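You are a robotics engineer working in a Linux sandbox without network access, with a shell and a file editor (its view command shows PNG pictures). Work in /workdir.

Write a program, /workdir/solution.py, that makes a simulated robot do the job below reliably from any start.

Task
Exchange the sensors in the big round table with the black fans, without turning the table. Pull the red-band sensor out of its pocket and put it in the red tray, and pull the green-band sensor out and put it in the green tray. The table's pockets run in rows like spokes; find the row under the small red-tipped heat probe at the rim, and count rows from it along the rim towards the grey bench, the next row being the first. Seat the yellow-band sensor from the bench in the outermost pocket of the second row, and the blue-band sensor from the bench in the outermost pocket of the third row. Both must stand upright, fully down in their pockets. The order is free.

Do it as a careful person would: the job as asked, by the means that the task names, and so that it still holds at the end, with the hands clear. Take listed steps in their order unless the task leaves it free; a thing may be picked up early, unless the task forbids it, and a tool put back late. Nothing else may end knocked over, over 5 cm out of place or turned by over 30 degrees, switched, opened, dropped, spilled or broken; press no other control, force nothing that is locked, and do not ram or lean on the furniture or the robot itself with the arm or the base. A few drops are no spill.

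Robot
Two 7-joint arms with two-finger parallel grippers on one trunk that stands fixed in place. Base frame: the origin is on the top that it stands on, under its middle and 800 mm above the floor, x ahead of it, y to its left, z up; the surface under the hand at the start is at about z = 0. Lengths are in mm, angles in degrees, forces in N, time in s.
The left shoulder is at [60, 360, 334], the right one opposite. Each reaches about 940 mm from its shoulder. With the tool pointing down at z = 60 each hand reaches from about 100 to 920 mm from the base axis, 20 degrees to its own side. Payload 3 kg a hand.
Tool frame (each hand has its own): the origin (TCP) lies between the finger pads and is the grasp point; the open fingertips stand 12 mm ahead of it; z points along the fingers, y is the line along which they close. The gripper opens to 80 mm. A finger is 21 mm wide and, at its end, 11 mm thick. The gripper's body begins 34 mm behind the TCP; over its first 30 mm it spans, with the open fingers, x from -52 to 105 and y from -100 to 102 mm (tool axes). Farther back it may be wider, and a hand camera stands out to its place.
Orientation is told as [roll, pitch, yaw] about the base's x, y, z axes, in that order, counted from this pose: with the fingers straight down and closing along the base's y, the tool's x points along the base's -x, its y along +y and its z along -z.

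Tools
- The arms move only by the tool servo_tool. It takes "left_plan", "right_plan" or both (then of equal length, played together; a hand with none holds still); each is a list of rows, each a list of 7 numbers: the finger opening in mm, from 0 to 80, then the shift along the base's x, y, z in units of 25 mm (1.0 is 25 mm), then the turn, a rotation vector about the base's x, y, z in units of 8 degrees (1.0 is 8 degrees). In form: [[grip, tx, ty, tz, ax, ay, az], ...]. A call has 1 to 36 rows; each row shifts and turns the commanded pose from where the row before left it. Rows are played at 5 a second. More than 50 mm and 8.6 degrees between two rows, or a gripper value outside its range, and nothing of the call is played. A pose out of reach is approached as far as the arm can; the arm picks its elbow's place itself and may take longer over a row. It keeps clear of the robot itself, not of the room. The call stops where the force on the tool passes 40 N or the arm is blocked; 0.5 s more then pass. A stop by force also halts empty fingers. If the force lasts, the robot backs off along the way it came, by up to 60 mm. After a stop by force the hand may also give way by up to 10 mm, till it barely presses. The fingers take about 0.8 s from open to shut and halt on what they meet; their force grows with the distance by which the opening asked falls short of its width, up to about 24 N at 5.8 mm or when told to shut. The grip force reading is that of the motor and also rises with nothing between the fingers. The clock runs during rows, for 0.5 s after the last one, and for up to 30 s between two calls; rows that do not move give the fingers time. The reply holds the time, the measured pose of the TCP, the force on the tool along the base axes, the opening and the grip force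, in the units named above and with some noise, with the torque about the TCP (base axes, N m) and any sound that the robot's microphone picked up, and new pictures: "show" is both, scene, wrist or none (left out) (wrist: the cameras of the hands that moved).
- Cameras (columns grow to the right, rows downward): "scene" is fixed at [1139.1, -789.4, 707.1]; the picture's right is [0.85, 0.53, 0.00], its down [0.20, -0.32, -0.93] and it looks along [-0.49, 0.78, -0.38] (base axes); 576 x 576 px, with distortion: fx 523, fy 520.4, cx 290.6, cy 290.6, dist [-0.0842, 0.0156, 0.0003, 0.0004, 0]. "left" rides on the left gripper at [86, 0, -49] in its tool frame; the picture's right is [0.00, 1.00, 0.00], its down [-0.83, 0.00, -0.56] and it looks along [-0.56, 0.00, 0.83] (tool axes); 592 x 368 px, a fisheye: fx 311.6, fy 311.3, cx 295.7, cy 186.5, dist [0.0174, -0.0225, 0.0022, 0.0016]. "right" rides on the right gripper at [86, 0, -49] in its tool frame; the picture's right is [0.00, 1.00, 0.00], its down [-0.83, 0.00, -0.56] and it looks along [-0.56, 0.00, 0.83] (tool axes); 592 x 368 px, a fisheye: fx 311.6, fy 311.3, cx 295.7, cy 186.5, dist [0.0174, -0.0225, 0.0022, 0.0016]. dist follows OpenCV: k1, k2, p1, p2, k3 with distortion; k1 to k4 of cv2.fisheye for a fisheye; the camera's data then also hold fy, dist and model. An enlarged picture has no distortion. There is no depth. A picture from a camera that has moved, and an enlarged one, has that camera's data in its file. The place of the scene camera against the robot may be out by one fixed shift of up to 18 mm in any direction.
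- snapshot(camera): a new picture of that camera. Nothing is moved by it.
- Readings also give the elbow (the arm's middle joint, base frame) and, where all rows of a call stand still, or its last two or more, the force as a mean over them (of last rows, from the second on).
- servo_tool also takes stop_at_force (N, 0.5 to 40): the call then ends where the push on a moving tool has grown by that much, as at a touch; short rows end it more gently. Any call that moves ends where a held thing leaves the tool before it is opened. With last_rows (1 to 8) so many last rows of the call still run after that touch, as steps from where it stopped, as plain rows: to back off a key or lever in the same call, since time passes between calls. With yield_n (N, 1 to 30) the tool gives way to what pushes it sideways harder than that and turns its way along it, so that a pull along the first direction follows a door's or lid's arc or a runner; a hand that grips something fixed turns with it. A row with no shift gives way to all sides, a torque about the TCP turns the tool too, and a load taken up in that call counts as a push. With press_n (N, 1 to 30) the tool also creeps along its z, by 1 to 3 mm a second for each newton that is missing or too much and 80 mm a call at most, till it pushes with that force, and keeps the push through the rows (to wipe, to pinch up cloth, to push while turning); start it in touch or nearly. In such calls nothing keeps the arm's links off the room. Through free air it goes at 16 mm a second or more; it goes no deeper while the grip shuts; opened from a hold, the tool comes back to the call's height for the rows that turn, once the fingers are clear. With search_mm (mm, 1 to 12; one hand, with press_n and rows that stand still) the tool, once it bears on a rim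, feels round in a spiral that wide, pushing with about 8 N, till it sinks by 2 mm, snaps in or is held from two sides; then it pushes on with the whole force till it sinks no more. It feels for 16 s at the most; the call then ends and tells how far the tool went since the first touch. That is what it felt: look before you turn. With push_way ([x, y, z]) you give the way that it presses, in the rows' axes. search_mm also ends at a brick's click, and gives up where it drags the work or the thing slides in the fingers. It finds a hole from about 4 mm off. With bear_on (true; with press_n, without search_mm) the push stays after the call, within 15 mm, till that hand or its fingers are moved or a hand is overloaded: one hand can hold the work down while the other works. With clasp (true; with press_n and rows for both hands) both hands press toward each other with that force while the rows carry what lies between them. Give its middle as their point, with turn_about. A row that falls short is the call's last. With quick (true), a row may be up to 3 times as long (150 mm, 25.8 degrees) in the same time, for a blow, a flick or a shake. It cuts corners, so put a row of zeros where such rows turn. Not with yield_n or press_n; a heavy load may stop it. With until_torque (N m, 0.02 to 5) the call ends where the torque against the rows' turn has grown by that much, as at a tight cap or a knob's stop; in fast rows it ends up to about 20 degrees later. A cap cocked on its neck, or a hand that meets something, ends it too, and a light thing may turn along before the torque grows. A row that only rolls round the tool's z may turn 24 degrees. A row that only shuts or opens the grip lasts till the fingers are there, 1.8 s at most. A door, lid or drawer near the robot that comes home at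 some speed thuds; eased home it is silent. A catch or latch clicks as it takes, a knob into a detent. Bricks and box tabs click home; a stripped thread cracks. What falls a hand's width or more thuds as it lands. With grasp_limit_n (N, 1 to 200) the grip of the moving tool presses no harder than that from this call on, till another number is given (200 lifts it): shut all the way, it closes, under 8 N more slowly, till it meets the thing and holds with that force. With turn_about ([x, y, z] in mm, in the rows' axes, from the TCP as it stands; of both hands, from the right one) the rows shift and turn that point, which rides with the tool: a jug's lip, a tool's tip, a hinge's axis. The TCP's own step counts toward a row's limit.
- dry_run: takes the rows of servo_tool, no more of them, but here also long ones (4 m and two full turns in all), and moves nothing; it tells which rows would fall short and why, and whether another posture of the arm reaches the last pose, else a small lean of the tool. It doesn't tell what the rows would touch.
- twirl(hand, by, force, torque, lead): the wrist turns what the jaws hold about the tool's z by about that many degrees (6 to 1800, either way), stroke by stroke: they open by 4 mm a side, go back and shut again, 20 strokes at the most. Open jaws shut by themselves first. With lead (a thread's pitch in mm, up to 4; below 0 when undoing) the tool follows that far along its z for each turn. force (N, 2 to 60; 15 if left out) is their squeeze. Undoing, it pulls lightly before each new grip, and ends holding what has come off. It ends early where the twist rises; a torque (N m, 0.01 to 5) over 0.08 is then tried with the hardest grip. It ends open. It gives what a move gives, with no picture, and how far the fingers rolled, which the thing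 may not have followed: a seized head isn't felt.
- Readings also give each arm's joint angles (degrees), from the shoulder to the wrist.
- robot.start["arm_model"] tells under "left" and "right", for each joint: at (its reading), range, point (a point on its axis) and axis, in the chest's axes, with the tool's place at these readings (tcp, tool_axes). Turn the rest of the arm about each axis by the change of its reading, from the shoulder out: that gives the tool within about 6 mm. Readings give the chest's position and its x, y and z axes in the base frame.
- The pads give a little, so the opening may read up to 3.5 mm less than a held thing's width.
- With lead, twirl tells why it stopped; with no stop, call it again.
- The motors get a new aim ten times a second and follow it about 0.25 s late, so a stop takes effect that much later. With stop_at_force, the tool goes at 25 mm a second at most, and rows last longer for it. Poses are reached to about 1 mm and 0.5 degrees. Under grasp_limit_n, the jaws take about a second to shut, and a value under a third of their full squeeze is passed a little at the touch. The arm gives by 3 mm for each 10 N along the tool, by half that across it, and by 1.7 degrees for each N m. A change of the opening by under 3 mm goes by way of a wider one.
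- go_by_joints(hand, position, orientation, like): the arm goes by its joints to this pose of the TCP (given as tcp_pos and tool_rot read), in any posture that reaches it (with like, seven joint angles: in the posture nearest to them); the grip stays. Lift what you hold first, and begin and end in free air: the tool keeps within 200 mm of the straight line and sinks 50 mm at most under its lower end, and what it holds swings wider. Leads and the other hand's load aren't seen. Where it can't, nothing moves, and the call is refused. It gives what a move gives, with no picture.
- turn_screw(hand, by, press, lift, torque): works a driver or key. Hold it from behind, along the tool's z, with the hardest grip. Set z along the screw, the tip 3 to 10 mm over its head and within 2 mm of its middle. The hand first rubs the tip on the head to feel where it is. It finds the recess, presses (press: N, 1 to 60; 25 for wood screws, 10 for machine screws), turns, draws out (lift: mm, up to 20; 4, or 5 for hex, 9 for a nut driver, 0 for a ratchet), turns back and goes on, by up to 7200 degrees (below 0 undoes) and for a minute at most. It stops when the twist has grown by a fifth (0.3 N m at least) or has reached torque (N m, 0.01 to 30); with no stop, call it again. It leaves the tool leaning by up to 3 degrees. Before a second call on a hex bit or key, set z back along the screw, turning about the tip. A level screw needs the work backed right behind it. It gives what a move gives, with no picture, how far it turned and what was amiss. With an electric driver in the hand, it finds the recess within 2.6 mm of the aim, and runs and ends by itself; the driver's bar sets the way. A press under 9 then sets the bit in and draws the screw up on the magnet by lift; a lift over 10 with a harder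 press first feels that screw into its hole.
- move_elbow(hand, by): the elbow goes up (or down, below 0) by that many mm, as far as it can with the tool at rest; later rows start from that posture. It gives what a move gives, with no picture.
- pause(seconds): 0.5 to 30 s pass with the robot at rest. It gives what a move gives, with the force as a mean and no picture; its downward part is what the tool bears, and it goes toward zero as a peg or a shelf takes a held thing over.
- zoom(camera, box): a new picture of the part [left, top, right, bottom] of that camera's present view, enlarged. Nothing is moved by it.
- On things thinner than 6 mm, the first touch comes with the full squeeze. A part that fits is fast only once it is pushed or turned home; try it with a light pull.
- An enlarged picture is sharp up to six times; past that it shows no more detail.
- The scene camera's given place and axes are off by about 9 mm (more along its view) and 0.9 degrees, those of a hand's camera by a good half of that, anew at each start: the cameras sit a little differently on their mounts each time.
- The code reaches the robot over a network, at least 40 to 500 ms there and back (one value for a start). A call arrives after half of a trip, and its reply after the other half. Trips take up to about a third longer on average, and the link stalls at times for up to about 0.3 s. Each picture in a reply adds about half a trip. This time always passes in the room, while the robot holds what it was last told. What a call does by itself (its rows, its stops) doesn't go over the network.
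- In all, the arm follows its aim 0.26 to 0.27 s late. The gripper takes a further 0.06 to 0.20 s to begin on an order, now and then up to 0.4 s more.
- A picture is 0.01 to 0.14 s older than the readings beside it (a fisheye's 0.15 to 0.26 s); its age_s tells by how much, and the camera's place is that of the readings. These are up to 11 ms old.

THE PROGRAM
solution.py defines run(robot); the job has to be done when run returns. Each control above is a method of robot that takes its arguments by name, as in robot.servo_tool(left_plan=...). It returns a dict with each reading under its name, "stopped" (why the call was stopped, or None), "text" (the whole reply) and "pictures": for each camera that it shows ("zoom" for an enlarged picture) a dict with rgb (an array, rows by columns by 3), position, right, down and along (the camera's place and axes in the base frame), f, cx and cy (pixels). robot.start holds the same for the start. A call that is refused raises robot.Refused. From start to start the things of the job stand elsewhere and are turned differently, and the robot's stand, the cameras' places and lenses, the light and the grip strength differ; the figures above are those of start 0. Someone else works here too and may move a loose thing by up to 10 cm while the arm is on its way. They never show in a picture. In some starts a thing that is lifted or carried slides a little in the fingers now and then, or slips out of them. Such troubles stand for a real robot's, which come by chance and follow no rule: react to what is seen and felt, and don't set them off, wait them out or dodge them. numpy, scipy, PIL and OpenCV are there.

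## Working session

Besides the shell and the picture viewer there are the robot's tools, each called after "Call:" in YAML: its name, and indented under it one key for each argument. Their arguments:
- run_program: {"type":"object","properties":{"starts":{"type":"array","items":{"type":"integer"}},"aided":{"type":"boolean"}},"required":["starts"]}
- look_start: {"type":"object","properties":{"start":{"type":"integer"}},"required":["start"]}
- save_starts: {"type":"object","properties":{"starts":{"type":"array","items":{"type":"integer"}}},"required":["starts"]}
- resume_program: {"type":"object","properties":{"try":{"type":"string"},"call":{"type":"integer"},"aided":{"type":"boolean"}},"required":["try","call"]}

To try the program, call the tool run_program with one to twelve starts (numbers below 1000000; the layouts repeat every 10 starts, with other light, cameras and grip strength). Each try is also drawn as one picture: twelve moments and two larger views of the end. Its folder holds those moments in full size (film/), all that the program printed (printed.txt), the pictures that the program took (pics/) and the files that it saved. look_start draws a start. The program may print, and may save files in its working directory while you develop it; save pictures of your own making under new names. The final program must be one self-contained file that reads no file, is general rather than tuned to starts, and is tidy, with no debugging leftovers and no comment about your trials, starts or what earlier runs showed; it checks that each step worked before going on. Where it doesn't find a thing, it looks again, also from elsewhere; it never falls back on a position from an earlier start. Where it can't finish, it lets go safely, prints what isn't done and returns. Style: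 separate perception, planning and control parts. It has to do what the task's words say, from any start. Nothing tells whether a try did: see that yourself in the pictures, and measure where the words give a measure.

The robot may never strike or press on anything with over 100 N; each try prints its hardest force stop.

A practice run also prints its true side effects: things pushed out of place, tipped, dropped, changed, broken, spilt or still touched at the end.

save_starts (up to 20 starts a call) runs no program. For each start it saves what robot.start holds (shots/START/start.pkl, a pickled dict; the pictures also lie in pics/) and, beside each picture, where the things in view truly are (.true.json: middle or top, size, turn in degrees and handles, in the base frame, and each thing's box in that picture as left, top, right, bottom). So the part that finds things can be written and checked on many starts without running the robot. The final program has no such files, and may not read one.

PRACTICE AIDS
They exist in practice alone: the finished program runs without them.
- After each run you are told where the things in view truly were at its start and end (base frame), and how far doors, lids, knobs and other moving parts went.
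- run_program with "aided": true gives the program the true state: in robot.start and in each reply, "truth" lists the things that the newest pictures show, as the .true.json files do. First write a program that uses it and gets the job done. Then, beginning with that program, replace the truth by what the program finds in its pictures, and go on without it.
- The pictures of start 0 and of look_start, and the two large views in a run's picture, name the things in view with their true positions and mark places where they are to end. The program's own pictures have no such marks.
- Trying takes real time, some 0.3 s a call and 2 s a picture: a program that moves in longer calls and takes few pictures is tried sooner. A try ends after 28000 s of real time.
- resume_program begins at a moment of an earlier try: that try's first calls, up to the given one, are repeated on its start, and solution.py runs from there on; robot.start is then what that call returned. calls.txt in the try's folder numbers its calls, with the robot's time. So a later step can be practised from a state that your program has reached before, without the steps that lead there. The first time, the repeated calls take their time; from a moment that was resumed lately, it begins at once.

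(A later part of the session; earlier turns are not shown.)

```bash
cd /workdir && cat src/14_table.py src/16_bench.py src/20_arm.py
```

```text
def edge_field(views, grid, z, blur, faint):
    """Edges on a level, as complex numbers with twice the angle of their normal, averaged over views."""
    points = grid.at(z)
    total, count = np.zeros(points.shape[:2], complex), np.zeros(points.shape[:2])
    for view in views:
        grey, seen = view.sample(view.grey, points)
        seen &= view.steepness(points) > 0.55
        along_y, along_x = np.gradient(cv2.GaussianBlur(np.log(grey + 10), (0, 0), blur / grid.step), grid.step)
        slope = along_x + 1j * along_y
        seen = ndimage.minimum_filter(seen, 5)
        total += seen * slope ** 2 / (ndimage.maximum_filter(np.abs(slope), 5) ** 2 + faint ** 2)
        count += seen
    return total / np.maximum(count, 1)


class Outline:
    """Points and normals of a flat figure, in complex numbers."""

    def __init__(self, pieces):
        self.points = np.concatenate([np.broadcast_arrays(*piece)[0] for piece in pieces])
        self.normals = np.concatenate([np.broadcast_arrays(*piece)[1] for piece in pieces])

    def match(self, field, grid, xy, yaw, scale=1.0):
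        """How well the edges fit the figure, for arrays of places, yaws and scales."""
        rotor = np.exp(1j * np.radians(yaw))[..., None]
        points = (xy[..., 0] + 1j * xy[..., 1])[..., None] + rotor * np.asarray(scale)[..., None] * self.points
        cells = grid.cells(np.stack([points.real.ravel(), points.imag.ravel()], -1))
        edges = ndimage.map_coordinates(field, cells, order=1).reshape(points.shape)
        return (edges * np.conj(rotor * self.normals) ** 2).real.mean(-1)


def bar_outline(pockets, inset=0.0):
    """The outer end of a row's bar, with the origin in its outermost pocket and x pointing outward."""
    wide, narrow = POCKET_HALF[0] - inset, POCKET_HALF[1] - inset
    end = BAR_END - OUTER_POCKET
    arc = np.exp(1j * np.radians(np.arange(10, 180, 10)))
    circle = np.r_[arc, -arc]
    pieces = [(end + 1j * np.linspace(-15, 15, 16), 1), (SCREW_PLACE - OUTER_POCKET + SCREW_RADIUS * circle, circle)]
    for side in (1, -1):
        pieces.append((np.linspace(-20, end - 3, 18) + 1j * side * BAR_HALF_WIDTH, 1j))
        for middle in -POCKET_PITCH * np.arange(pockets):
            pieces.append((middle + side * narrow + 1j * np.linspace(-1, 1, 12) * (wide - narrow), 1))
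            pieces.append((middle + side * (1j * (wide - narrow) + narrow * arc), arc))
    return Outline(pieces)


@dataclass
class Table:
    centre: np.ndarray
    probe_row: float   # bearing of the row under the probe

    def at(self, row, radius, height):
        return self.centre + radius * unit(row) + height * UP

    def pocket(self, row):
        """The pose of a sensor that is seated in a row's outermost pocket."""
        return Pose.upright(self.at(row, OUTER_POCKET, BAR_HEIGHT - POCKET_DEPTH), row + 90)

    def row_towards(self, point, count):
        """The row so many rows from the probe, along the rim towards a point."""
        return self.probe_row + count * ROW_PITCH * np.sign(wrap(bearing(point - self.centre) - self.probe_row))


def find_table(views):
    """The round table and its probe, or None."""
    eyes = np.array([view.pose.p for view in views])
    grid = Grid(eyes.min(0) - 300, eyes.max(0) + 300, 2.0)
    ring = Grid.around(np.zeros(2), TABLE_RADIUS + 4.5, 2.0).xy @ [1, 1j]
    ring = np.exp(-((np.abs(ring) - TABLE_RADIUS) / 2) ** 2 - 2j * np.angle(ring))
    votes = signal.fftconvolve(edge_field(views, grid, TABLE_Z, 1.5, 0.03), ring).real
    centre = grid.low + grid.step * (np.array(np.unravel_index(votes.argmax(), votes.shape))[::-1] - len(ring) // 2)

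    grid = Grid(eyes.min(0) - 300, eyes.max(0) + 300, 1.0)
    field, outline = edge_field(views, grid, TABLE_Z + BAR_HEIGHT, 0.8, 0.03), bar_outline(2, 0.6)
    nearest = bearing(eyes.mean(0)[:2] - centre)
    pivot = centre + OUTER_POCKET * unit(nearest)[:2]

    def rows_of(trials):
        """Trials: shift of the nearest part of the table, turn about that part, and offset of the rows."""
        middle = pivot + trials[:, :2] - OUTER_POCKET * unit(nearest + trials[:, 2])[:, :2]
        return middle, (nearest + trials[:, 2] + trials[:, 3])[:, None] + ROW_PITCH * np.arange(-3, 4)

    def score(trials):
        middle, rows = rows_of(trials)
        return outline.match(field, grid, middle[:, None] + OUTER_POCKET * unit(rows)[..., :2], rows).mean(1)

    offsets = np.arange(-ROW_PITCH / 2, ROW_PITCH / 2, 0.1)
    offset = offsets[score(np.outer(offsets, [0, 0, 0, 1])).argmax()]
    best, fit = climb(lambda trials: score(np.c_[trials, np.full(len(trials), offset)]), [0, 0, 0], [1.5, 1.5, 0.5], 5)
    middle, rows = rows_of(np.r_[best, offset][None])
    table = Table(np.r_[middle[0], TABLE_Z], rows[0, 0])
    rows = table.probe_row + np.arange(0, 360, ROW_PITCH)
    redness = np.array([probe_redness(views, table, row) for row in rows])
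    table.probe_row = wrap(rows[redness.argmax()])
    return table if fit > 0.1 and redness.max() > max(0.2, 2 * np.sort(redness)[-2]) else None


def probe_redness(views, table, row):
    """How red the place of a probe's tip over a row looks in most of the views that show it."""
    tip = table.at(row, PROBE_RADIUS, PROBE_HEIGHT)
    around = Grid.around(tip, 8, 1.0).at(tip[2])
    reds = [np.percentile(tint(view.sample(view.rgb, around)[0], "red"), 90)
            for view in views if view.sees(tip, 6) and view.steepness(tip) > 0.4]
    return float(np.median(reds)) if len(reds) > 1 else 0.0


def find_pocket(view, expected):
    """The seat in a pocket near the expected one in an enlarged view, or None."""
    grid = Grid.around(expected.p, 42, 0.15)
    top = expected.p + POCKET_DEPTH * UP
    field, outline = edge_field([view], grid, top[2], 0.2, 0.08), bar_outline(2)

    def score(trials):
        return outline.match(field, grid, top[:2] + trials[:, :2], expected.yaw - 90 + trials[:, 2], trials[:, 3])

    shifts = np.arange(-5, 5.1, 0.33)
    trials = np.array(list(itertools.product(shifts, shifts, (-1, 0, 1), np.arange(0.97, 1.04, 0.02))))
    best, fit = climb(score, trials[score(trials).argmax()], [0.15, 0.15, 0.4, 0.006], 3)
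    top = view.pose.p + (top + [*best[:2], 0] - view.pose.p) / best[3]
    return Pose.upright(top - POCKET_DEPTH * UP, expected.yaw + best[2]) if fit > 0.35 else None


def patch_outlines(view, colour):
    """Pixels round the largest solid patches of a colour, first those of its full strength."""
    strength = tint(cv2.GaussianBlur(view.rgb, (0, 0), 0.8), colour) * view.free
    clear = ndimage.binary_erosion(view.free, iterations=3)
    for share in (0.35, 0.2):
        mask = ndimage.binary_closing(strength > share * np.linalg.norm(chroma(BAND_RGB[colour])))
        contours = cv2.findContours(mask.astype(np.uint8), cv2.RETR_EXTERNAL, cv2.CHAIN_APPROX_NONE)[0]
        for contour in sorted(contours, key=cv2.contourArea, reverse=True)[:3]:
            hull = cv2.fillConvexPoly(np.zeros(mask.shape, np.uint8), cv2.convexHull(contour), 1) > 0
            pixels = np.argwhere(hull & ~ndimage.binary_erosion(hull) & clear)[:, ::-1]
            if len(pixels) > 70 and mask[hull & view.free].mean() > 0.6:
                yield pixels


def find_tray(view, colour):
    """The pose of the tray of a colour, from its outline in a wide view, or None."""
    for pixels in patch_outlines(view, colour):
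        rays = np.array([view.on_level(pixels, z) for z in np.linspace(0, TRAY_HEIGHT, 7)])
        if view.steepness(rays[-1]).min() < 0.45 or np.ptp(rays[-1], axis=0).max() > 200:
            continue

        def misses(x):
            """For a place, a yaw, and a margin by which blur has widened the outline."""
            local = Pose.upright([x[0], x[1], 0], x[2]).inverse().place(rays)
            return rounded_box_distance(local[..., :2], TRAY_HALF, 5.0).min(0) - x[3]

        middle, _, angle = cv2.minAreaRect(rays[3, :, :2].astype(np.float32))
        fit = min((least_squares(misses, [*middle, angle + extra, 0], loss="soft_l1") for extra in (0, 90)),
                  key=lambda result: result.cost)
        near = np.abs(fit.fun) < 3
        sectors = np.unique(bearing(rays[3, near] - [*fit.x[:2], 0]) // 20)
        if near.mean() > 0.8 and len(sectors) >= 13 and -5 < fit.x[3] < 4:
            return Pose.upright([*fit.x[:2], 0], fit.x[2])
    return None


def tray_holds(view, tray, colour):
    """Whether an enlarged view shows a thing as large as a sensor inside a tray."""
    local = view.seen_from(tray)
    points = Grid(6 - TRAY_HALF, TRAY_HALF - 6, 1.0).at(10)
    rgb, seen = local.sample(cv2.GaussianBlur(view.rgb, (0, 0), 1.5), points)
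    at_rim = local.on_level(local.project(points), TRAY_HEIGHT)
    seen &= (np.abs(at_rim[..., :2]) < TRAY_HALF - 6).all(-1)
    other = seen & (tint(rgb, colour) < 0.1) & (rgb.mean(-1) > 1.2 * np.median(rgb.mean(-1)))
    return bool(60 < other.sum() < 0.6 * seen.sum())


def level_agreement(views, points):
    """How well the patterns of several views agree on a level raster."""
    total, squares, count = np.zeros((3, *points.shape[:2]), np.float32)
    for view in views:
        patch, seen = view.sample(np.log(cv2.GaussianBlur(view.grey, (0, 0), 0.8) + 20), points)
        seen = ndimage.minimum_filter(seen & (view.steepness(points) > 0.6), 7)
        patch -= cv2.blur(patch, (5, 5))
        patch *= seen / np.sqrt(cv2.blur(patch ** 2, (5, 5)) + 0.015 ** 2)
        total, squares, count = total + patch, squares + patch ** 2, count + seen
    return cv2.blur((total ** 2 - squares) / (count * (count - 1) + 3) * (count > 2), (5, 5))


def fixture_heights(views, grid):
    """Heights of what is taller than the loose things, from the levels at which the views agree."""
    levels = np.arange(0, 150, 6.0)
    agreement = np.array([level_agreement(views, grid.at(z)) for z in levels])
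    level, row, column = np.nonzero(agreement > 0.3)
    points, strength = np.c_[grid.xy[row, column], levels[level]], agreement[level, row, column]
    votes = np.zeros(len(points))
    for view in views:
        seen = view.sees(points) & (view.steepness(points) > 0.6)
        pixels = tuple((view.project(points[seen]) // 3).astype(int).T)
        best_on_ray = np.zeros(view.size // 3 + 1)
        np.maximum.at(best_on_ray, pixels, strength[seen])
        votes[seen] += np.where(strength[seen] > best_on_ray[pixels] - 0.03, 1, -1)
    heights = np.zeros(grid.xy.shape[:2])
    np.maximum.at(heights, (row[votes > 0], column[votes > 0]), levels[level[votes > 0]])
    tall = heights > SENSOR_HEIGHT + 8
    clusters, count = ndimage.label(ndimage.maximum_filter(tall, 7))
    tall &= np.r_[0, ndimage.sum_labels(tall, clusters, np.arange(count) + 1)][clusters] > 80
    return ndimage.grey_dilation(ndimage.grey_closing(ndimage.grey_opening(heights * tall, 2), 25), 3)

# =============================================================== planning

class Arm:
    """Kinematics of one arm."""

    LEVER = 200.0  # mm that weigh as much as a radian
    WRIST_BEHIND, WRIST_ASIDE, REACH, LINK_RADIUS = 207.0, 88.0, 717.0, 55.0

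    def __init__(self, start, side):
        model = start["arm_model"][side]
        chest = Pose(np.array(start["chest position"]), np.array(start["chest axes"]).T)
        self.at, self.limits = np.array(model["at"]), np.array(model["range"])
        self.points = chest.place(model["point"])
        self.axes = normalized(np.array(model["axis"]) @ chest.R.T)
        self.tool = chest @ Pose(np.array(model["tcp"]), Rotation.from_matrix(np.array(model["tool_axes"]).T).as_matrix())
        self.shoulder = self.points[0]

    def chain(self, joints):
        """The tool's pose, and a point and the axis of each joint."""
        turns = Rotation.from_rotvec(self.axes * (joints - self.at)[:, None], degrees=True).as_matrix()
        R, p, points, axes = np.eye(3), np.zeros(3), [], []
        for point, axis, own in zip(self.points, self.axes, turns):
            points.append(R @ point + p)
            axes.append(R @ axis)
            p, R = p + R @ (point - own @ point), R @ own
        return Pose(p, R) @ self.tool, np.array(points), np.array(axes)

    def pose(self, joints):
        return self.chain(joints)[0]

    def slack(self, joints):
        """Degrees to the nearest joint limit."""
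        return min((joints - self.limits[:, 0]).min(), (self.limits[:, 1] - joints).min())

    def solve(self, goal, joints, elbow=None, rounds=40):
        """Joints near the given ones that reach a pose, or None; elbow fixes the third joint."""
        joints = np.array(joints, float)
        for _ in range(rounds):
            pose, points, axes = self.chain(joints)
            shift, twist = pose.gap_to(goal)
            miss = np.r_[shift, self.LEVER * np.radians(twist)]
            jacobian = np.vstack([np.cross(axes, pose.p - points).T, self.LEVER * axes.T])
            if elbow is not None:
                miss = np.r_[miss, self.LEVER * np.radians(elbow - joints[2])]
                jacobian = np.vstack([jacobian, self.LEVER * np.eye(7)[2]])
            if np.linalg.norm(miss) < 0.2:
                return joints
            step = np.degrees(jacobian.T @ np.linalg.solve(jacobian @ jacobian.T + 16 * np.eye(len(miss)), miss))
            joints += step * min(1, 25 / np.abs(step).max())
        return None

    def within_reach(self, goal):
        """A quick test of the wrist's distance from the shoulder."""
        wrist = goal.inverse().place(self.shoulder) + [0, 0, self.WRIST_BEHIND]
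        return np.hypot(wrist[2], np.hypot(*wrist[:2]) - self.WRIST_ASIDE) < self.REACH

    def postures(self, goal):
        """Postures for a pose that are well inside the joints' ranges, those with the elbow on top first."""
        if not self.within_reach(goal):
            return
        middle = self.limits.mean(1)
        for elbow, wrist in itertools.product((0, -30, 30, -60, 60), (0, -70, 70)):
            seed = np.array([bearing(goal.p - self.shoulder) * self.axes[0, 2], 30, elbow, 110, wrist, 55, 0], float)
            seed[6] = bearing(self.pose(seed).R.T @ goal.R[:, 0]) * np.sign(self.axes[6] @ self.tool.R[:, 2])
            joints = self.solve(goal, seed, elbow, rounds=25)
            if joints is not None:
                joints = middle + wrap(joints - middle)
                if self.slack(joints) > 8 and joints[3] > 33:
                    yield joints

    def links(self, joints):
        """Points along the forearm and the wrist."""
        points = self.chain(joints)[1]
        return np.vstack([np.linspace(points[3], points[4], 9), np.linspace(points[4], points[6], 4)[1:-1]])

    def follow(self, joints, goal):
        """The joints at the end of a straight move to a pose, or None if the arm can't make it."""
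        start = self.pose(joints)
        shift, twist = start.gap_to(goal)
        count = int(max(np.linalg.norm(shift) / 12, np.linalg.norm(twist) / 6)) + 1
        for t in np.arange(1, count + 1) / count:
            joints = self.solve(Pose(start.p + t * shift, turn(t * twist) @ start.R), joints, rounds=15)
            if joints is None or self.slack(joints) < 3 or joints[3] < 30:
                return None
        return joints
```

```bash
cd /workdir && cat src/22_plan.py
```

```text
def palm_points():
    """Outline of the gripper's body, its camera and the last link, in the tool frame."""
    camera = box_points([-13, -13, -13], [13, 13, 13]) @ turn([0, -34, 0]).T + [92, 0, -65]
    link = (45 * unit(np.arange(0, 360, 20.0)) + np.arange(-250, -105, 18.0)[:, None, None] * UP).reshape(-1, 3)
    return np.vstack([box_points([-28, -101, -110], [28, 101, -34], 11), box_points([-52, -14, -82], [-29, 14, -44]),
                      camera, link])


PALM = palm_points()
PAD = box_points([-8.5, 0, -6], [8.5, 0, 11], 1.0)
FINGER_PLAY = 14.0      # by how much the open fingers stand wider than the sensor


def support_of(sensor):
    """The point under the middle of a sensor on which it rests."""
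    points = sensor.place(SENSOR_POINTS)
    return np.r_[points.mean(0)[:2], points[:, 2].min()]


def prism_distance(outline, z, low, high):
    """Distance from an upright prism, given the signed distance from its outline."""
    above = np.maximum(z - high, low - z)
    return np.hypot(np.maximum(outline, 0), np.maximum(above, 0)) + np.minimum(np.maximum(outline, above), 0)


def rod_distance(points, start, end, radius):
    share = np.clip((points - start) @ (end - start) / np.sum((end - start) ** 2), 0, 1)
    return np.linalg.norm(points - start - share[:, None] * (end - start), axis=1) - radius


class World:
    """What is known of the room, and how far points are from it."""

    LAYER = 6.0
    CLUTTER = 15.0      # height of the flat things on the bench that the gripper's body keeps above
    TIP_PLAY = 4.0      # room that the fingers count as having when they are just down on the bench

    def __init__(self, shoulder):
        self.shoulder = shoulder
        self.table = None
        self.trays, self.sensors = {}, {}
        self.last_seen = {}     # where each sensor was last seen or let go
        self.spots = []         # places where the bench is known to be flat
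        self.failures = []      # tool poses that have not worked
        self.grid = self.fixtures = None

    @property
    def bench(self):
        """A point in the middle of the things on the bench."""
        places = [pose.p for pose in [*self.trays.values(), *self.sensors.values()] if pose.p[2] < TABLE_Z / 2]
        return np.mean(places or [np.zeros(3)], 0) * [1, 1, 0]

    def level_under(self, point):
        return SEAT_Z if np.linalg.norm((point - self.table.centre)[:2]) < TABLE_RADIUS + 60 else 0.0

    def note_sensor(self, colour, pose):
        if pose.tilt < 45 and pose.p[2] < 4 and not any(np.linalg.norm(pose.p - spot) < 20 for spot in self.spots):
            self.spots.append(pose.p * [1, 1, 0])
        self.sensors[colour] = facing(pose, self.sensors.get(colour, pose))
        self.last_seen[colour] = pose.p

    def set_fixtures(self, grid, heights):
        levels = np.arange(0, 240, self.LAYER)
        free = (levels[:, None, None] > heights) | (heights == 0)
        free[0, 0, 0] = False
        self.grid = grid
        self.fixtures = ndimage.distance_transform_edt(free, sampling=[self.LAYER, grid.step, grid.step])

    def distance(self, points, skip=None):
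        """Distances of points from everything but the bench top, the robot and one sensor."""
        z = points[:, 2]
        found = [np.full(len(points), 200.0)]
        if self.fixtures is not None:
            cells = [np.maximum(z, 0) / self.LAYER, *self.grid.cells(points)]
            found.append(ndimage.map_coordinates(self.fixtures, cells, order=1, cval=200.0))
        if self.table:
            found += self._table_distances(points)
        for pose in self.trays.values():
            wall = np.abs(rounded_box_distance(pose.inverse().place(points)[:, :2], TRAY_HALF - 1.5, 4.0)) - 1.5
            found.append(prism_distance(wall, z, 0, TRAY_HEIGHT))
        for colour, pose in self.sensors.items():
            if colour != skip:
                local = pose.inverse().place(points)
                outline = rounded_box_distance(local[:, :2], SENSOR_HALF, 5.0)
                found.append(prism_distance(outline, local[:, 2], 0, SENSOR_HEIGHT))
        return np.min(found, 0)

    def _table_distances(self, points):
        table, probe = self.table, self.table.probe_row
        out = points - table.centre
        radius = np.hypot(out[:, 0], out[:, 1])
        if radius.min() > PROBE_RADIUS + 200:
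            return []
        off_row = np.radians(np.abs(wrap(bearing(out) - probe, ROW_PITCH))) * radius
        post = table.at(probe, TABLE_RADIUS, PROBE_HEIGHT), table.at(probe, TABLE_RADIUS, PROBE_TOP)
        return [prism_distance(radius - TABLE_RADIUS, out[:, 2], -TABLE_Z, 0),
                prism_distance(np.maximum(radius - BAR_END, off_row - BAR_HALF_WIDTH - 1), out[:, 2], 0, BAR_HEIGHT),
                prism_distance(radius - FAN_RADIUS, out[:, 2], *FAN_HEIGHTS),
                rod_distance(points, table.at(probe, BAR_END, PROBE_HEIGHT), table.at(probe, PROBE_RADIUS, PROBE_HEIGHT), 8),
                rod_distance(points, *post, 8),
                rod_distance(points, post[1], table.at(probe + 6, FAN_RADIUS, PROBE_TOP), 9)]

    def in_sight(self, eye, point):
        """Whether nothing stands between an eye and the surroundings of a point."""
        steps = np.arange(35, np.linalg.norm(eye - point), 4.0)[:, None]
        return self.distance(point + steps * normalized(eye - point)).min(initial=np.inf) > 2

    def is_free(self, place):
        """Whether a sensor can be put at a pose without meeting a thing on the bench."""
        return place.p[2] > TABLE_Z / 2 or self.distance(place.place(SENSOR_POINTS)).min() > 5

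    def doubt(self, tool):
        """How much a tool pose is like those that have not worked."""
        return sum(8.0 * tool.near(failed, 12, 30, period) for failed in self.failures for period in (180, 360))

    def room(self, tool, opening, skip=None, load=None, floor=-TIP_PLAY):
        """How much room the hand has at a pose; the fingers, being better known, are allowed closer."""
        fingers, palm = tool.place(finger_points(opening)), tool.place(PALM)
        if load is not None:
            fingers = np.vstack([fingers, (tool @ load).place(SENSOR_POINTS)])
        points = np.vstack([fingers, palm])
        heights = np.r_[fingers[:, 2] - floor, palm[:, 2] - max(floor, self.CLUTTER)]
        distance = np.minimum(self.distance(points, skip), heights)
        for foot, radius in ((np.zeros(2), 55), (self.shoulder[:2], 95)):
            distance = np.minimum(distance, np.linalg.norm(points[:, :2] - foot, axis=1) - radius)
        return min(distance[:len(fingers)].min() * 2 + 2, distance[len(fingers):].min())


@dataclass
class Approach:
    """The way of the tool to a goal and back; joints is the posture at its hover pose."""
    goal: Pose
    joints: np.ndarray = None
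    room: float = 0.0
    strain: float = 0.0

    @property
    def hover(self):
        return self.goal.shifted(25 * UP - 50 * self.goal.R[:, 2])

    @property
    def behind(self):
        return self.goal.shifted(-28 * self.goal.R[:, 2])

    @property
    def above(self):
        return self.goal.shifted((POCKET_DEPTH + 3) * UP)


@dataclass
class Grasp:
    tool: Pose          # in the sensor's frame
    width: float
    cost: float

    @property
    def opening(self):
        return self.width + FINGER_PLAY


def grasps(sensor, skews):
    """Ways to take hold of a sensor across its ends or its faces and, if it lies, also from head to foot."""
    upright, support = sensor.tilt < 45, support_of(sensor)[2]
    ways = []       # the tool's axes, the height on the sensor, the width and the cost
    leans, heights = (range(0, 71, 5), (24.5, 28.0)) if upright else (range(50, 181, 5), (17.0, 21.0, 23.0))
    for side, skew, spin, lean, height in itertools.product((90, -90, 0, 180), skews, (180, 0), leans, heights):
        cost = 0.2 * abs(skew) + (spin == 0) + (2 if upright else 0.5) * (height - heights[0])
        if side % 180:
            ways.append((tool_axes(side + skew, lean, spin), height, 26.0, cost))
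        elif abs(skew) <= 10:
            ways.append((tool_axes(side + skew, lean, spin), height, 10.4, cost + 2))
    if not upright:
        ways += [(tool_axes(side, 90, spin), SENSOR_HEIGHT / 2, SENSOR_HEIGHT, 6.0)
                 for side, spin in itertools.product(range(0, 360, 15), (90, -90))]
    for axes, height, width, cost in ways:
        down = -(sensor.R @ axes)[2, 2]
        if down > 0.35:
            tool = Pose(height * UP - 4 * axes[:, 2], axes)
            lowest = (sensor @ tool).place(finger_points(30))[:, 2].min()
            tool = tool.shifted(-max(0, support + 1.2 - lowest) / down * axes[:, 2])
            if not upright:
                # Only the part of the pads that gets down to a lying sensor's middle holds it.
                holding = tool.place(PAD)[(sensor @ tool).place(PAD)[:, 2] < sensor.p[2] + 1]
                tool = tool.shifted((height - holding[:, 2].mean()) * UP)
                cost += 20 * max(0, 1 - len(holding) / 70)
            yield Grasp(tool, width, cost)


class Planner:
    """Chooses grasps and ways that keep clear of the room."""

    LEAST, PLENTY = 3.0, 14.0   # room that must be there, and room beyond which more is no gain
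    ALOFT = (0.0, 0.0, 0.0, 95.0)  # shoulder and elbow angles at which the wrist is free to turn

    def __init__(self, arm, world):
        self.arm, self.world = arm, world

    def arm_room(self, joints):
        links = self.arm.links(joints)
        return min(self.world.distance(links).min(), links[:, 2].min() - self.world.CLUTTER) - self.arm.LINK_RADIUS

    def posture(self, pose):
        return next((joints for joints in self.arm.postures(pose) if self.arm_room(joints) > self.PLENTY), None)

    def strain(self, joints):
        """How awkward a posture is."""
        return abs(joints[2]) / 12 + max(0, abs(joints[4]) - 80) / 12 + max(0, 22 - self.arm.slack(joints)) / 3

    def approach(self, goal, opening, skip=None):
        """The approach to a tool pose, or None if it is blocked or out of reach."""
        way = Approach(goal)
        way.room = min(self.world.room(pose, opening, skip) for pose in (goal, way.behind, way.above, way.hover))
        if way.room < self.LEAST:
            return None
        for joints in sorted(itertools.islice(self.arm.postures(goal), 5), key=self.strain):
            if self.arm_room(joints) > self.PLENTY:
                above = self.arm.follow(joints, way.above)
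                way.joints = None if above is None else self.arm.follow(above, way.hover)
                if way.joints is not None:
                    way.strain = max(self.strain(joints), self.strain(way.joints))
                    return way
        return None

    def _best(self, options, skip=None):
        """The best of (cost, tool poses, opening, choice) options as (choice, first approach), or None."""
        rated = []
        for cost, goals, opening, choice in options:
            if all(self.arm.within_reach(goal) for goal in goals):
                room = min(self.world.room(goal, opening, skip) for goal in goals)
                if room >= self.LEAST:
                    cost += self.world.doubt(goals[0])
                    rated.append((cost - min(room, self.PLENTY), cost, goals, opening, choice))
        best, best_cost = None, np.inf
        for least_cost, cost, goals, opening, choice in sorted(rated, key=lambda option: option[0]):
            if least_cost > best_cost - 0.5:
                break
            ways = list(itertools.takewhile(bool, (self.approach(goal, opening, skip) for goal in goals)))
            if len(ways) == len(goals):
                cost += sum(way.strain for way in ways) - min(self.PLENTY, *(way.room for way in ways))
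                if cost < best_cost:
                    best, best_cost = (choice, ways[0]), cost
        return best

    def pick(self, colour):
        """A (grasp, approach) for a sensor, or None."""
        sensor, options = self.world.sensors[colour], []
        skews, lean = (np.arange(-25, 26, 2.5), 50) if sensor.p[2] > TABLE_Z / 2 else ((0,), 0)
        for grasp in grasps(sensor, skews):
            cost = grasp.cost + 0.25 * abs(tool_lean(sensor @ grasp.tool) - lean)
            options.append((cost, [sensor @ grasp.tool], grasp.opening, grasp))
        return self._best(options, colour)

    def pick_to_seat(self, colour, seat, sensor):
        """A (grasp, approach) with which a sensor can then be seated while the camera sees its mouth, or None."""
        options, best_lean = [], 43 if sensor.tilt < 45 else 80
        for grasp, place in itertools.product(grasps(sensor, (0,)), both_ways(seat)):
            lean, camera_on_top = tool_lean(grasp.tool), grasp.tool.R[2, 0] > 0.1
            if camera_on_top and 27 < lean < 97:
                goals = [sensor @ grasp.tool, place @ grasp.tool]
                options.append((grasp.cost + 0.3 * abs(lean - best_lean), goals, grasp.opening, grasp))
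        return self._best(options, colour)

    def stand(self, places, load, opening):
        """The approach that brings the held sensor to one of some poses, or None."""
        best = self._best((0, [place @ load.inverse()], opening, None) for place in places)

    def set_down(self, colour, seat, origin, load, opening):
        """The approach that sets the held sensor down on the bench as it is best taken for its seat, or None."""
        rests = [Pose.upright(np.zeros(3), 0)]
        if origin.tilt > 45:
            # One that stood on its head is let go aslant, to fall flat.
            fallen = [origin.nudged([0, 0, 0, slant, 0, 0]) for slant in ((30, -30) if origin.tilt > 135 else (0,))]
            rests += [pose.shifted(-support_of(pose)) for pose in fallen]
        spots = sorted(self.world.spots, key=lambda spot: np.linalg.norm(spot - origin.p))
        best, best_room = None, 0.0
        for rest, spot in itertools.product(rests, spots):
            for place in filter(self.world.is_free, (Pose.upright(spot, yaw) @ rest for yaw in range(0, 360, 30))):
                if way := self.stand([place], load, opening):
                    again = self.pick_to_seat(colour, seat, place)
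                    room = min(way.room, again[1].room) - again[1].strain if again else 0.01 * way.room
                    if room > best_room:
                        best, best_room = way, room
            if best_room > 2 * self.LEAST:
                break
        return best

    def lay_in_tray(self, tray, load, opening):
        """The approach that lays the held sensor in a tray, in its middle if that can be reached, or None."""
        off_middle = [(x, y, 0) for x in (-24, 0, 24) for y in (-12, 0, 12) if x or y]
        for places, gaps in (([(0, 0, 0)], (1.5, 7)), (off_middle, (1.5, 7, 15, 25))):
            options = []
            for heading, lean in itertools.product(range(0, 360, 15), (-15, 0, 15, 30, 40, 55)):
                tool = Pose(np.zeros(3), tool_axes(tray.yaw + heading, lean, 180))
                sensor = (tool @ load).place(SENSOR_POINTS)
                lowest = min(sensor[:, 2].min(), tool.place(finger_points(opening))[:, 2].min() - 1.5)
                for place, gap in itertools.product(tray.place(places), gaps):
                    goal = tool.shifted([*(place - 0.7 * sensor.mean(0))[:2], TRAY_FLOOR + gap - lowest])
                    cost = 0.3 * (sensor[:, 2].mean() - lowest) + 0.1 * abs(lean) + 0.7 * gap
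                    options.append((cost, [goal], opening, None))
            if best := self._best(options):
                return best[1]
        return None

    def viewpoints(self, point, distance, camera, start, aslant=False):
        """Postures that show a point from different sides, steeply or aslant, the handiest first."""
        options, leans = [], ((10, 0),) if aslant else ((-15, 0), (50, 180), (18, 180))
        for heading, (lean, spin) in itertools.product(range(0, 360, 30), leans):
            axes = tool_axes(heading, lean, spin)
            sight = axes @ camera.R[:, 2]
            pose = Pose(point - distance * sight - axes @ camera.p, axes)
            good = self.world.in_sight(pose.place(camera.p), point) and self.world.room(pose, 80) > 25
            joints = self.posture(pose) if good else None
            if joints is not None:
                options.append((np.abs(joints - start).max() / 20 + self.strain(joints), sight, joints))
        used = []
        for _, sight, joints in sorted(options, key=lambda option: option[0]):
            if all(np.linalg.norm(sight - other) > 0.3 for other in used):
                used.append(sight)
                yield joints

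    def route(self, start, goal, opening, load=None):
        """Postures that lead from one posture to another through free air, or None."""
        def room(joints):
            hand = self.world.room(self.arm.pose(joints), opening, load=load, floor=SENSOR_HEIGHT)
            return min(hand, self.arm_room(joints))

        def clear(one, other):
            count = int(np.abs(other - one).max() / 2) + 2
            return all(room(joints) > wanted for joints in np.linspace(one, other, count)[1:-1])

        def raised(joints, height):
            pose = self.arm.pose(joints)
            inward = self.arm.shoulder - pose.p
            inward = normalized(inward * [1, 1, 0]) * (np.linalg.norm(inward) > 600)
            return self.arm.follow(joints, pose.shifted(height * (UP + 0.8 * inward))) if height else joints

        wanted = min(25.0, room(start) - 2, room(goal) - 2)
        aloft = [np.r_[self.ALOFT, joints[len(self.ALOFT):]] for joints in (start, goal)]
        heights = sorted(itertools.product((0, 50, 110, 180), repeat=2), key=sum)
        for detour, (rise, fall) in itertools.product(([], aloft), heights):
            way = [start, raised(start, rise), *detour, raised(goal, fall), goal]
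            if all(joints is not None for joints in way) and all(clear(*leg) for leg in zip(way, way[1:])):
                return [other for one, other in zip(way, way[1:]) if other is not one]
        return None
```

```bash
cd /workdir && cat src/30_control.py; cat dev/log.py
```

```text
# ================================================================ control

class Hand:
    """One arm with its gripper and camera."""

    def __init__(self, robot, side):
        self.robot, self.side = robot, side
        self.reading = robot.start
        self.arm = Arm(robot.start, side)
        self.camera = HandCamera(robot.start["pictures"][side]["rgb"])
        self.aim, self.grip = self.pose, 80.0
        self.wide = self._view(robot.start, side)
        self.camera_mount = self.pose.inverse() @ self.wide.told

    def _read(self, name):
        return np.array(self.reading[f"{self.side}_{name}"], float)

    @property
    def pose(self):
        axes = Rotation.from_euler("xyz", self._read("tool_rot"), degrees=True).as_matrix()
        return Pose(self._read("tcp_pos"), axes @ TOOL_DOWN)

    @property
    def joints(self):
        return self._read("joint angles")

    @property
    def opening(self):
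        return float(self._read("gripper_width"))

    def _note(self, reply, aim):
        """Take in the reply to a move; tells whether the move got to its aim."""
        self.reading, self.wide = reply, None
        arrived = not reply["stopped"] and self.pose.near(aim, 4.0, 3.0)
        self.aim = aim if arrived else self.pose
        return arrived

    def line(self, goal, step=20.0, touch=None):
        """Move straight to a pose, or till a touch of so many newtons; tells whether it got there."""
        shift, twist = self.aim.gap_to(goal)
        count = int(max(np.linalg.norm(shift) / step, np.linalg.norm(twist) / 5)) + 1
        row = [self.grip, *(shift / 25 / count).tolist(), *(twist / 8 / count).tolist()]
        rows = [row] * count + [[self.grip] + [0.0] * 6]
        options = {"stop_at_force": touch} if touch else {}
        for first in range(0, len(rows), 36):
            reply = self.robot.servo_tool(**{f"{self.side}_plan": rows[first:first + 36]}, **options)
            if reply["stopped"]:
                break
        return self._note(reply, goal)

    def swing(self, joints, splits=3):
        """Go to a posture by the joints, in stages if the whole way is refused; tells whether it got there."""
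        goal = self.arm.pose(joints)
        angles = Rotation.from_matrix(goal.R @ TOOL_DOWN).as_euler("xyz", degrees=True)
        try:
            reply = self.robot.go_by_joints(hand=self.side, position=goal.p.tolist(), orientation=angles.tolist(),
                                            like=joints.tolist())
        except self.robot.Refused:
            halfway = (self.joints + joints) / 2
            return splits > 0 and self.swing(halfway, splits - 1) and self.swing(joints, splits - 1)
        return self._note(reply, goal)

    def set_grip(self, opening):
        self.grip = float(opening)
        self._note(self.robot.servo_tool(**{f"{self.side}_plan": [[self.grip] + [0.0] * 6] * 4}), self.aim)

    def look(self):
        """The wide view from where the hand is."""
        if self.wide is None:
            self.wide = self._view(self.robot.snapshot(camera=self.side), self.side)
        return self.wide

    def look_at(self, point, radius):
        """An enlarged view of what lies within a radius of a point; None if that is out of sight."""
        wide = self.look()
        if not wide.sees(point, 12):
            return None
        half = np.clip(1.15 * radius * wide.f[0] / np.linalg.norm(point - wide.pose.p), 42, 150)
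        return self._zoom(wide.project(point), half)

    def look_around(self):
        """Enlarged views that together cover the wide one."""
        size = self.look().size
        return [self._zoom(size * share, 0.18 * size[0]) for share in itertools.product((0, 0.5, 1), (0, 1))]

    def _zoom(self, pixel, half):
        middle = np.clip(pixel, half, self.look().size - half)
        box = np.r_[middle - half, middle + half].round().astype(int).tolist()
        return self._view(self.robot.zoom(camera=self.side, box=box), "zoom")

    def _view(self, reply, name):
        return View(reply["pictures"][name], self.camera, self.pose, self.opening)


class Pilot:
    """Moves a hand through the room, and minds what it holds."""

    def __init__(self, hand, planner):
        self.hand, self.planner, self.world = hand, planner, planner.world
        self.held = None        # colour of the sensor in the fingers
        self.load = None        # its pose in the tool frame
        self.first_load = None  # the same as it was when the fingers shut
        self.origin = None      # its pose before it was picked up

    @property
    def slide(self):
        """How far the sensor has sunk in the fingers."""
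        return self.load.inverse().p[2] - self.first_load.inverse().p[2]

    @property
    def loose(self):
        """The opening that lets go of the held sensor."""
        return round(self.hand.opening) + FINGER_PLAY - 1

    def _check(self, arrived=True):
        """Raise if a move has lost the sensor or has not got to its end."""
        why = self.hand.reading["stopped"]
        if self.held and why:
            self.hand.set_grip(0)
        if self.held and self.hand.opening < 6:
            self._part()
            raise Trouble("the sensor slipped out of the fingers")
        if not arrived:
            raise Trouble(f"the arm was stopped: {why}") if why else DeadEnd("the arm can't get to its place")

    def _part(self):
        place = self.hand.pose @ self.load
        self.world.last_seen[self.held] = place.p
        self.held = self.load = None
        return place

    def go(self, pose, step=20.0):
        self._check(self.hand.line(pose, step))

    def creep(self, pose, touch=6.0):
        """Go slowly to a pose; a touch on the way is a trouble."""
        self._check(self.hand.line(pose, 5.0, touch))

    def lower(self, pose):
        """Go gently to a pose or till something is touched on the way; tells whether nothing was."""
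        arrived = self.hand.line(pose, 2.0, 2.5)
        self._check()
        return arrived

    def travel(self, joints, opening=None):
        """Go to a posture through free air and come to rest; there, empty fingers take an opening."""
        def route():
            return self.planner.route(self.hand.joints, joints, self.hand.opening, self.load)

        postures = route()
        if postures is None:
            self.back_off()
            postures = route()
        if postures is None:
            raise DeadEnd("no free way was found")
        for posture in postures:
            self._check(self.hand.swing(posture))
        self.hand.set_grip(self.hand.grip if self.held or opening is None else opening)
        self._check()

    def hover(self, way, opening=None):
        """Travel to where an approach begins; tells whether that could be done."""
        try:
            self.travel(way.joints, opening)
        except DeadEnd:
            self.world.failures.append(way.goal)
            return False
        return True

    def back_off(self):
        """Leave a tight place by the way with the most room, as far as that goes."""
        pose = self.hand.pose

        def room(shift):
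            return sum(min(self.world.room(pose.shifted(t * shift), self.hand.opening, load=self.load), 25.0)
                       for t in (0.15, 0.3, 0.6, 1.0))

        shifts = [60 * normalized(UP * share - pose.R[:, 2] * (1 - share)) for share in (0.5, 0.0, 1.0)]
        self.hand.line(pose.shifted(max(shifts, key=room)), 5.0, 12.0)
        self._check()

    def close_on(self, colour, grasp):
        """Shut the fingers; tells whether they hold a thing as wide as the sensor."""
        self.hand.set_grip(0)
        if abs(self.hand.opening - grasp.width) > 3.5:
            self.hand.set_grip(grasp.opening)
            return False
        self.held, self.origin = colour, self.world.sensors.pop(colour)
        self.load = self.first_load = grasp.tool.inverse()
        return True

    def lift(self):
        way = Approach(self.hand.aim)
        self.creep(way.above, 15.0)
        self.go(way.hover, 10.0)

    def release(self):
        """Let go of the sensor where it is, and draw the fingers away from it."""
        way, colour, opening = Approach(self.hand.aim), self.held, self.loose
        self.world.sensors[colour] = self._part()
        self.hand.set_grip(opening)
        self.creep(way.behind)
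        self.go(way.hover)

    def put(self, way):
        """From the hover pose, bring the sensor down till it touches and let go; tells whether it got low enough."""
        if self.lower(way.behind):
            self.lower(way.goal)
        if not self.hand.pose.near(way.goal, SENSOR_HEIGHT, 3):
            self.go(way.hover)
            return False
        self.release()
        return True

# ---- development logging
import pickle
np.set_printoptions(suppress=True,precision=1,linewidth=200)
_out=open('log.txt','w',buffering=1)
def LOG(*a): print(*[round(float(x),2) if isinstance(x,float) else x for x in a],file=_out)
def _P(p): return None if not p else f"{p.p} y{p.yaw:.1f} t{p.tilt:.1f}"
def _wrap(cls,name,fmt):
    f=getattr(cls,name)
    def g(self,*a,**k):
        try: r=f(self,*a,**k)
        except Trouble as e: LOG(' !',_n[0],name,e);raise
        m=fmt(self,r,*a,**k)
        if m: LOG(m)
        return r
    setattr(cls,name,g)
_n=[0]
def _count(robot):
    for nm in('servo_tool','go_by_joints','snapshot','zoom'):
        def mk(f):
            def g(**k):
                try: r=f(**k)
                except robot.Refused as e: LOG('  REFUSED',_n[0],e,{a:np.round(b,1) for a,b in k.items() if a in('position','like')});raise
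                _n[0]+=1;return r
            return g
        setattr(robot,nm,mk(getattr(robot,nm)))
_wrap(Hand,'_note',lambda s,r,reply,aim:None if r else f"  #{_n[0]} t{reply['t']:.0f} STOP {str(reply['stopped'])[:75]} at {s.pose.p} short {aim.p-s.pose.p} F {s._read('force')} w{s.opening}")
_wrap(Scout,'survey',lambda s,r:(np.save('err.npy',s.hand.camera.error),pickle.dump((s.world.grid.low,s.world.grid.xy.shape,np.packbits(s.world.fixtures==0),s.world.fixtures.shape),open('fix.pkl','wb')),f"#{_n[0]} survey cam {s.hand.camera.error} table {s.world.table.centre} {s.world.table.probe_row:.1f} "+' '.join(f'{c}:{_P(p)}' for c,p in[*s.world.sensors.items(),*s.world.trays.items()]))[-1])
_wrap(Scout,'confirm',lambda s,r,c:f"  #{_n[0]} confirm {c} {r} {_P(s.world.sensors.get(c))}")
_wrap(Scout,'check_load',lambda s,r:f"  #{_n[0]} load {r} {s.pilot.load.p} {rotvec_of(s.pilot.load.R@s._l0.T)} w{s.hand.opening} at {_P(s.hand.pose@s.pilot.load)}" if hasattr(s,'_l0') else None)
_wrap(Scout,'pocket',lambda s,r,e:f"  #{_n[0]} pocket {_P(r)}")
_wrap(Scout,'find_tray',lambda s,r,c:f"  #{_n[0]} tray {c} {_P(s.world.trays[c])}")
_wrap(Scout,'find_sensor',lambda s,r,c:f"  #{_n[0]} found {c} {_P(s.world.sensors[c])}")
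def _cl(s,r,c,g):
    Scout._l0=g.tool.R.T
    R=s.hand.pose.R;return f"#{_n[0]} t{s.hand.reading['t']:.0f} close {c} {r} w{s.hand.opening} h{bearing(R[:,2]):.0f} l{tool_lean(s.hand.pose):.0f} load {g.tool.inverse().p} q{s.hand.joints.round()}"
_wrap(Pilot,'close_on',_cl)
_wrap(Pilot,'_part',lambda s,r:f"#{_n[0]} t{s.hand.reading['t']:.0f} release {_P(r)}")
_wrap(Pilot,'_check',lambda *a:None)
_wrap(Pilot,'back_off',lambda s,r:f"  #{_n[0]} back_off to {s.hand.pose.p}")
_wrap(Job,'_in_place',lambda s,r,c:f"#{_n[0]} in place {c} {r}")
_wrap(Job,'take',lambda *a:None);_wrap(Job,'seat',lambda *a:None)
_wrap(Job,'let_go',lambda *a:f"#{_n[0]} let go")
_wrap(Pilot,'travel',lambda *a:None)
def _dump(name):
    f=globals()[name]
    def g(*a):
        r=f(*a);v=a[0]
        pickle.dump((dict(k=_n[0],told=(v.told.p,v.told.R),hand=(v.hand.p,v.hand.R),err=v.camera.error),[(x.p,x.R) if isinstance(x,Pose) else x for x in a[1:4]]),open(f'{name}_{_n[0]}.pkl','wb'))
        (name!='held_sensor') and LOG(f'    #{_n[0]} {name}',a[1],_P(r));return r
    globals()[name]=g
_dump('fallen_sensor');_dump('held_sensor')
_run=run
def run(robot):
    _count(robot)
    _run(robot)
```

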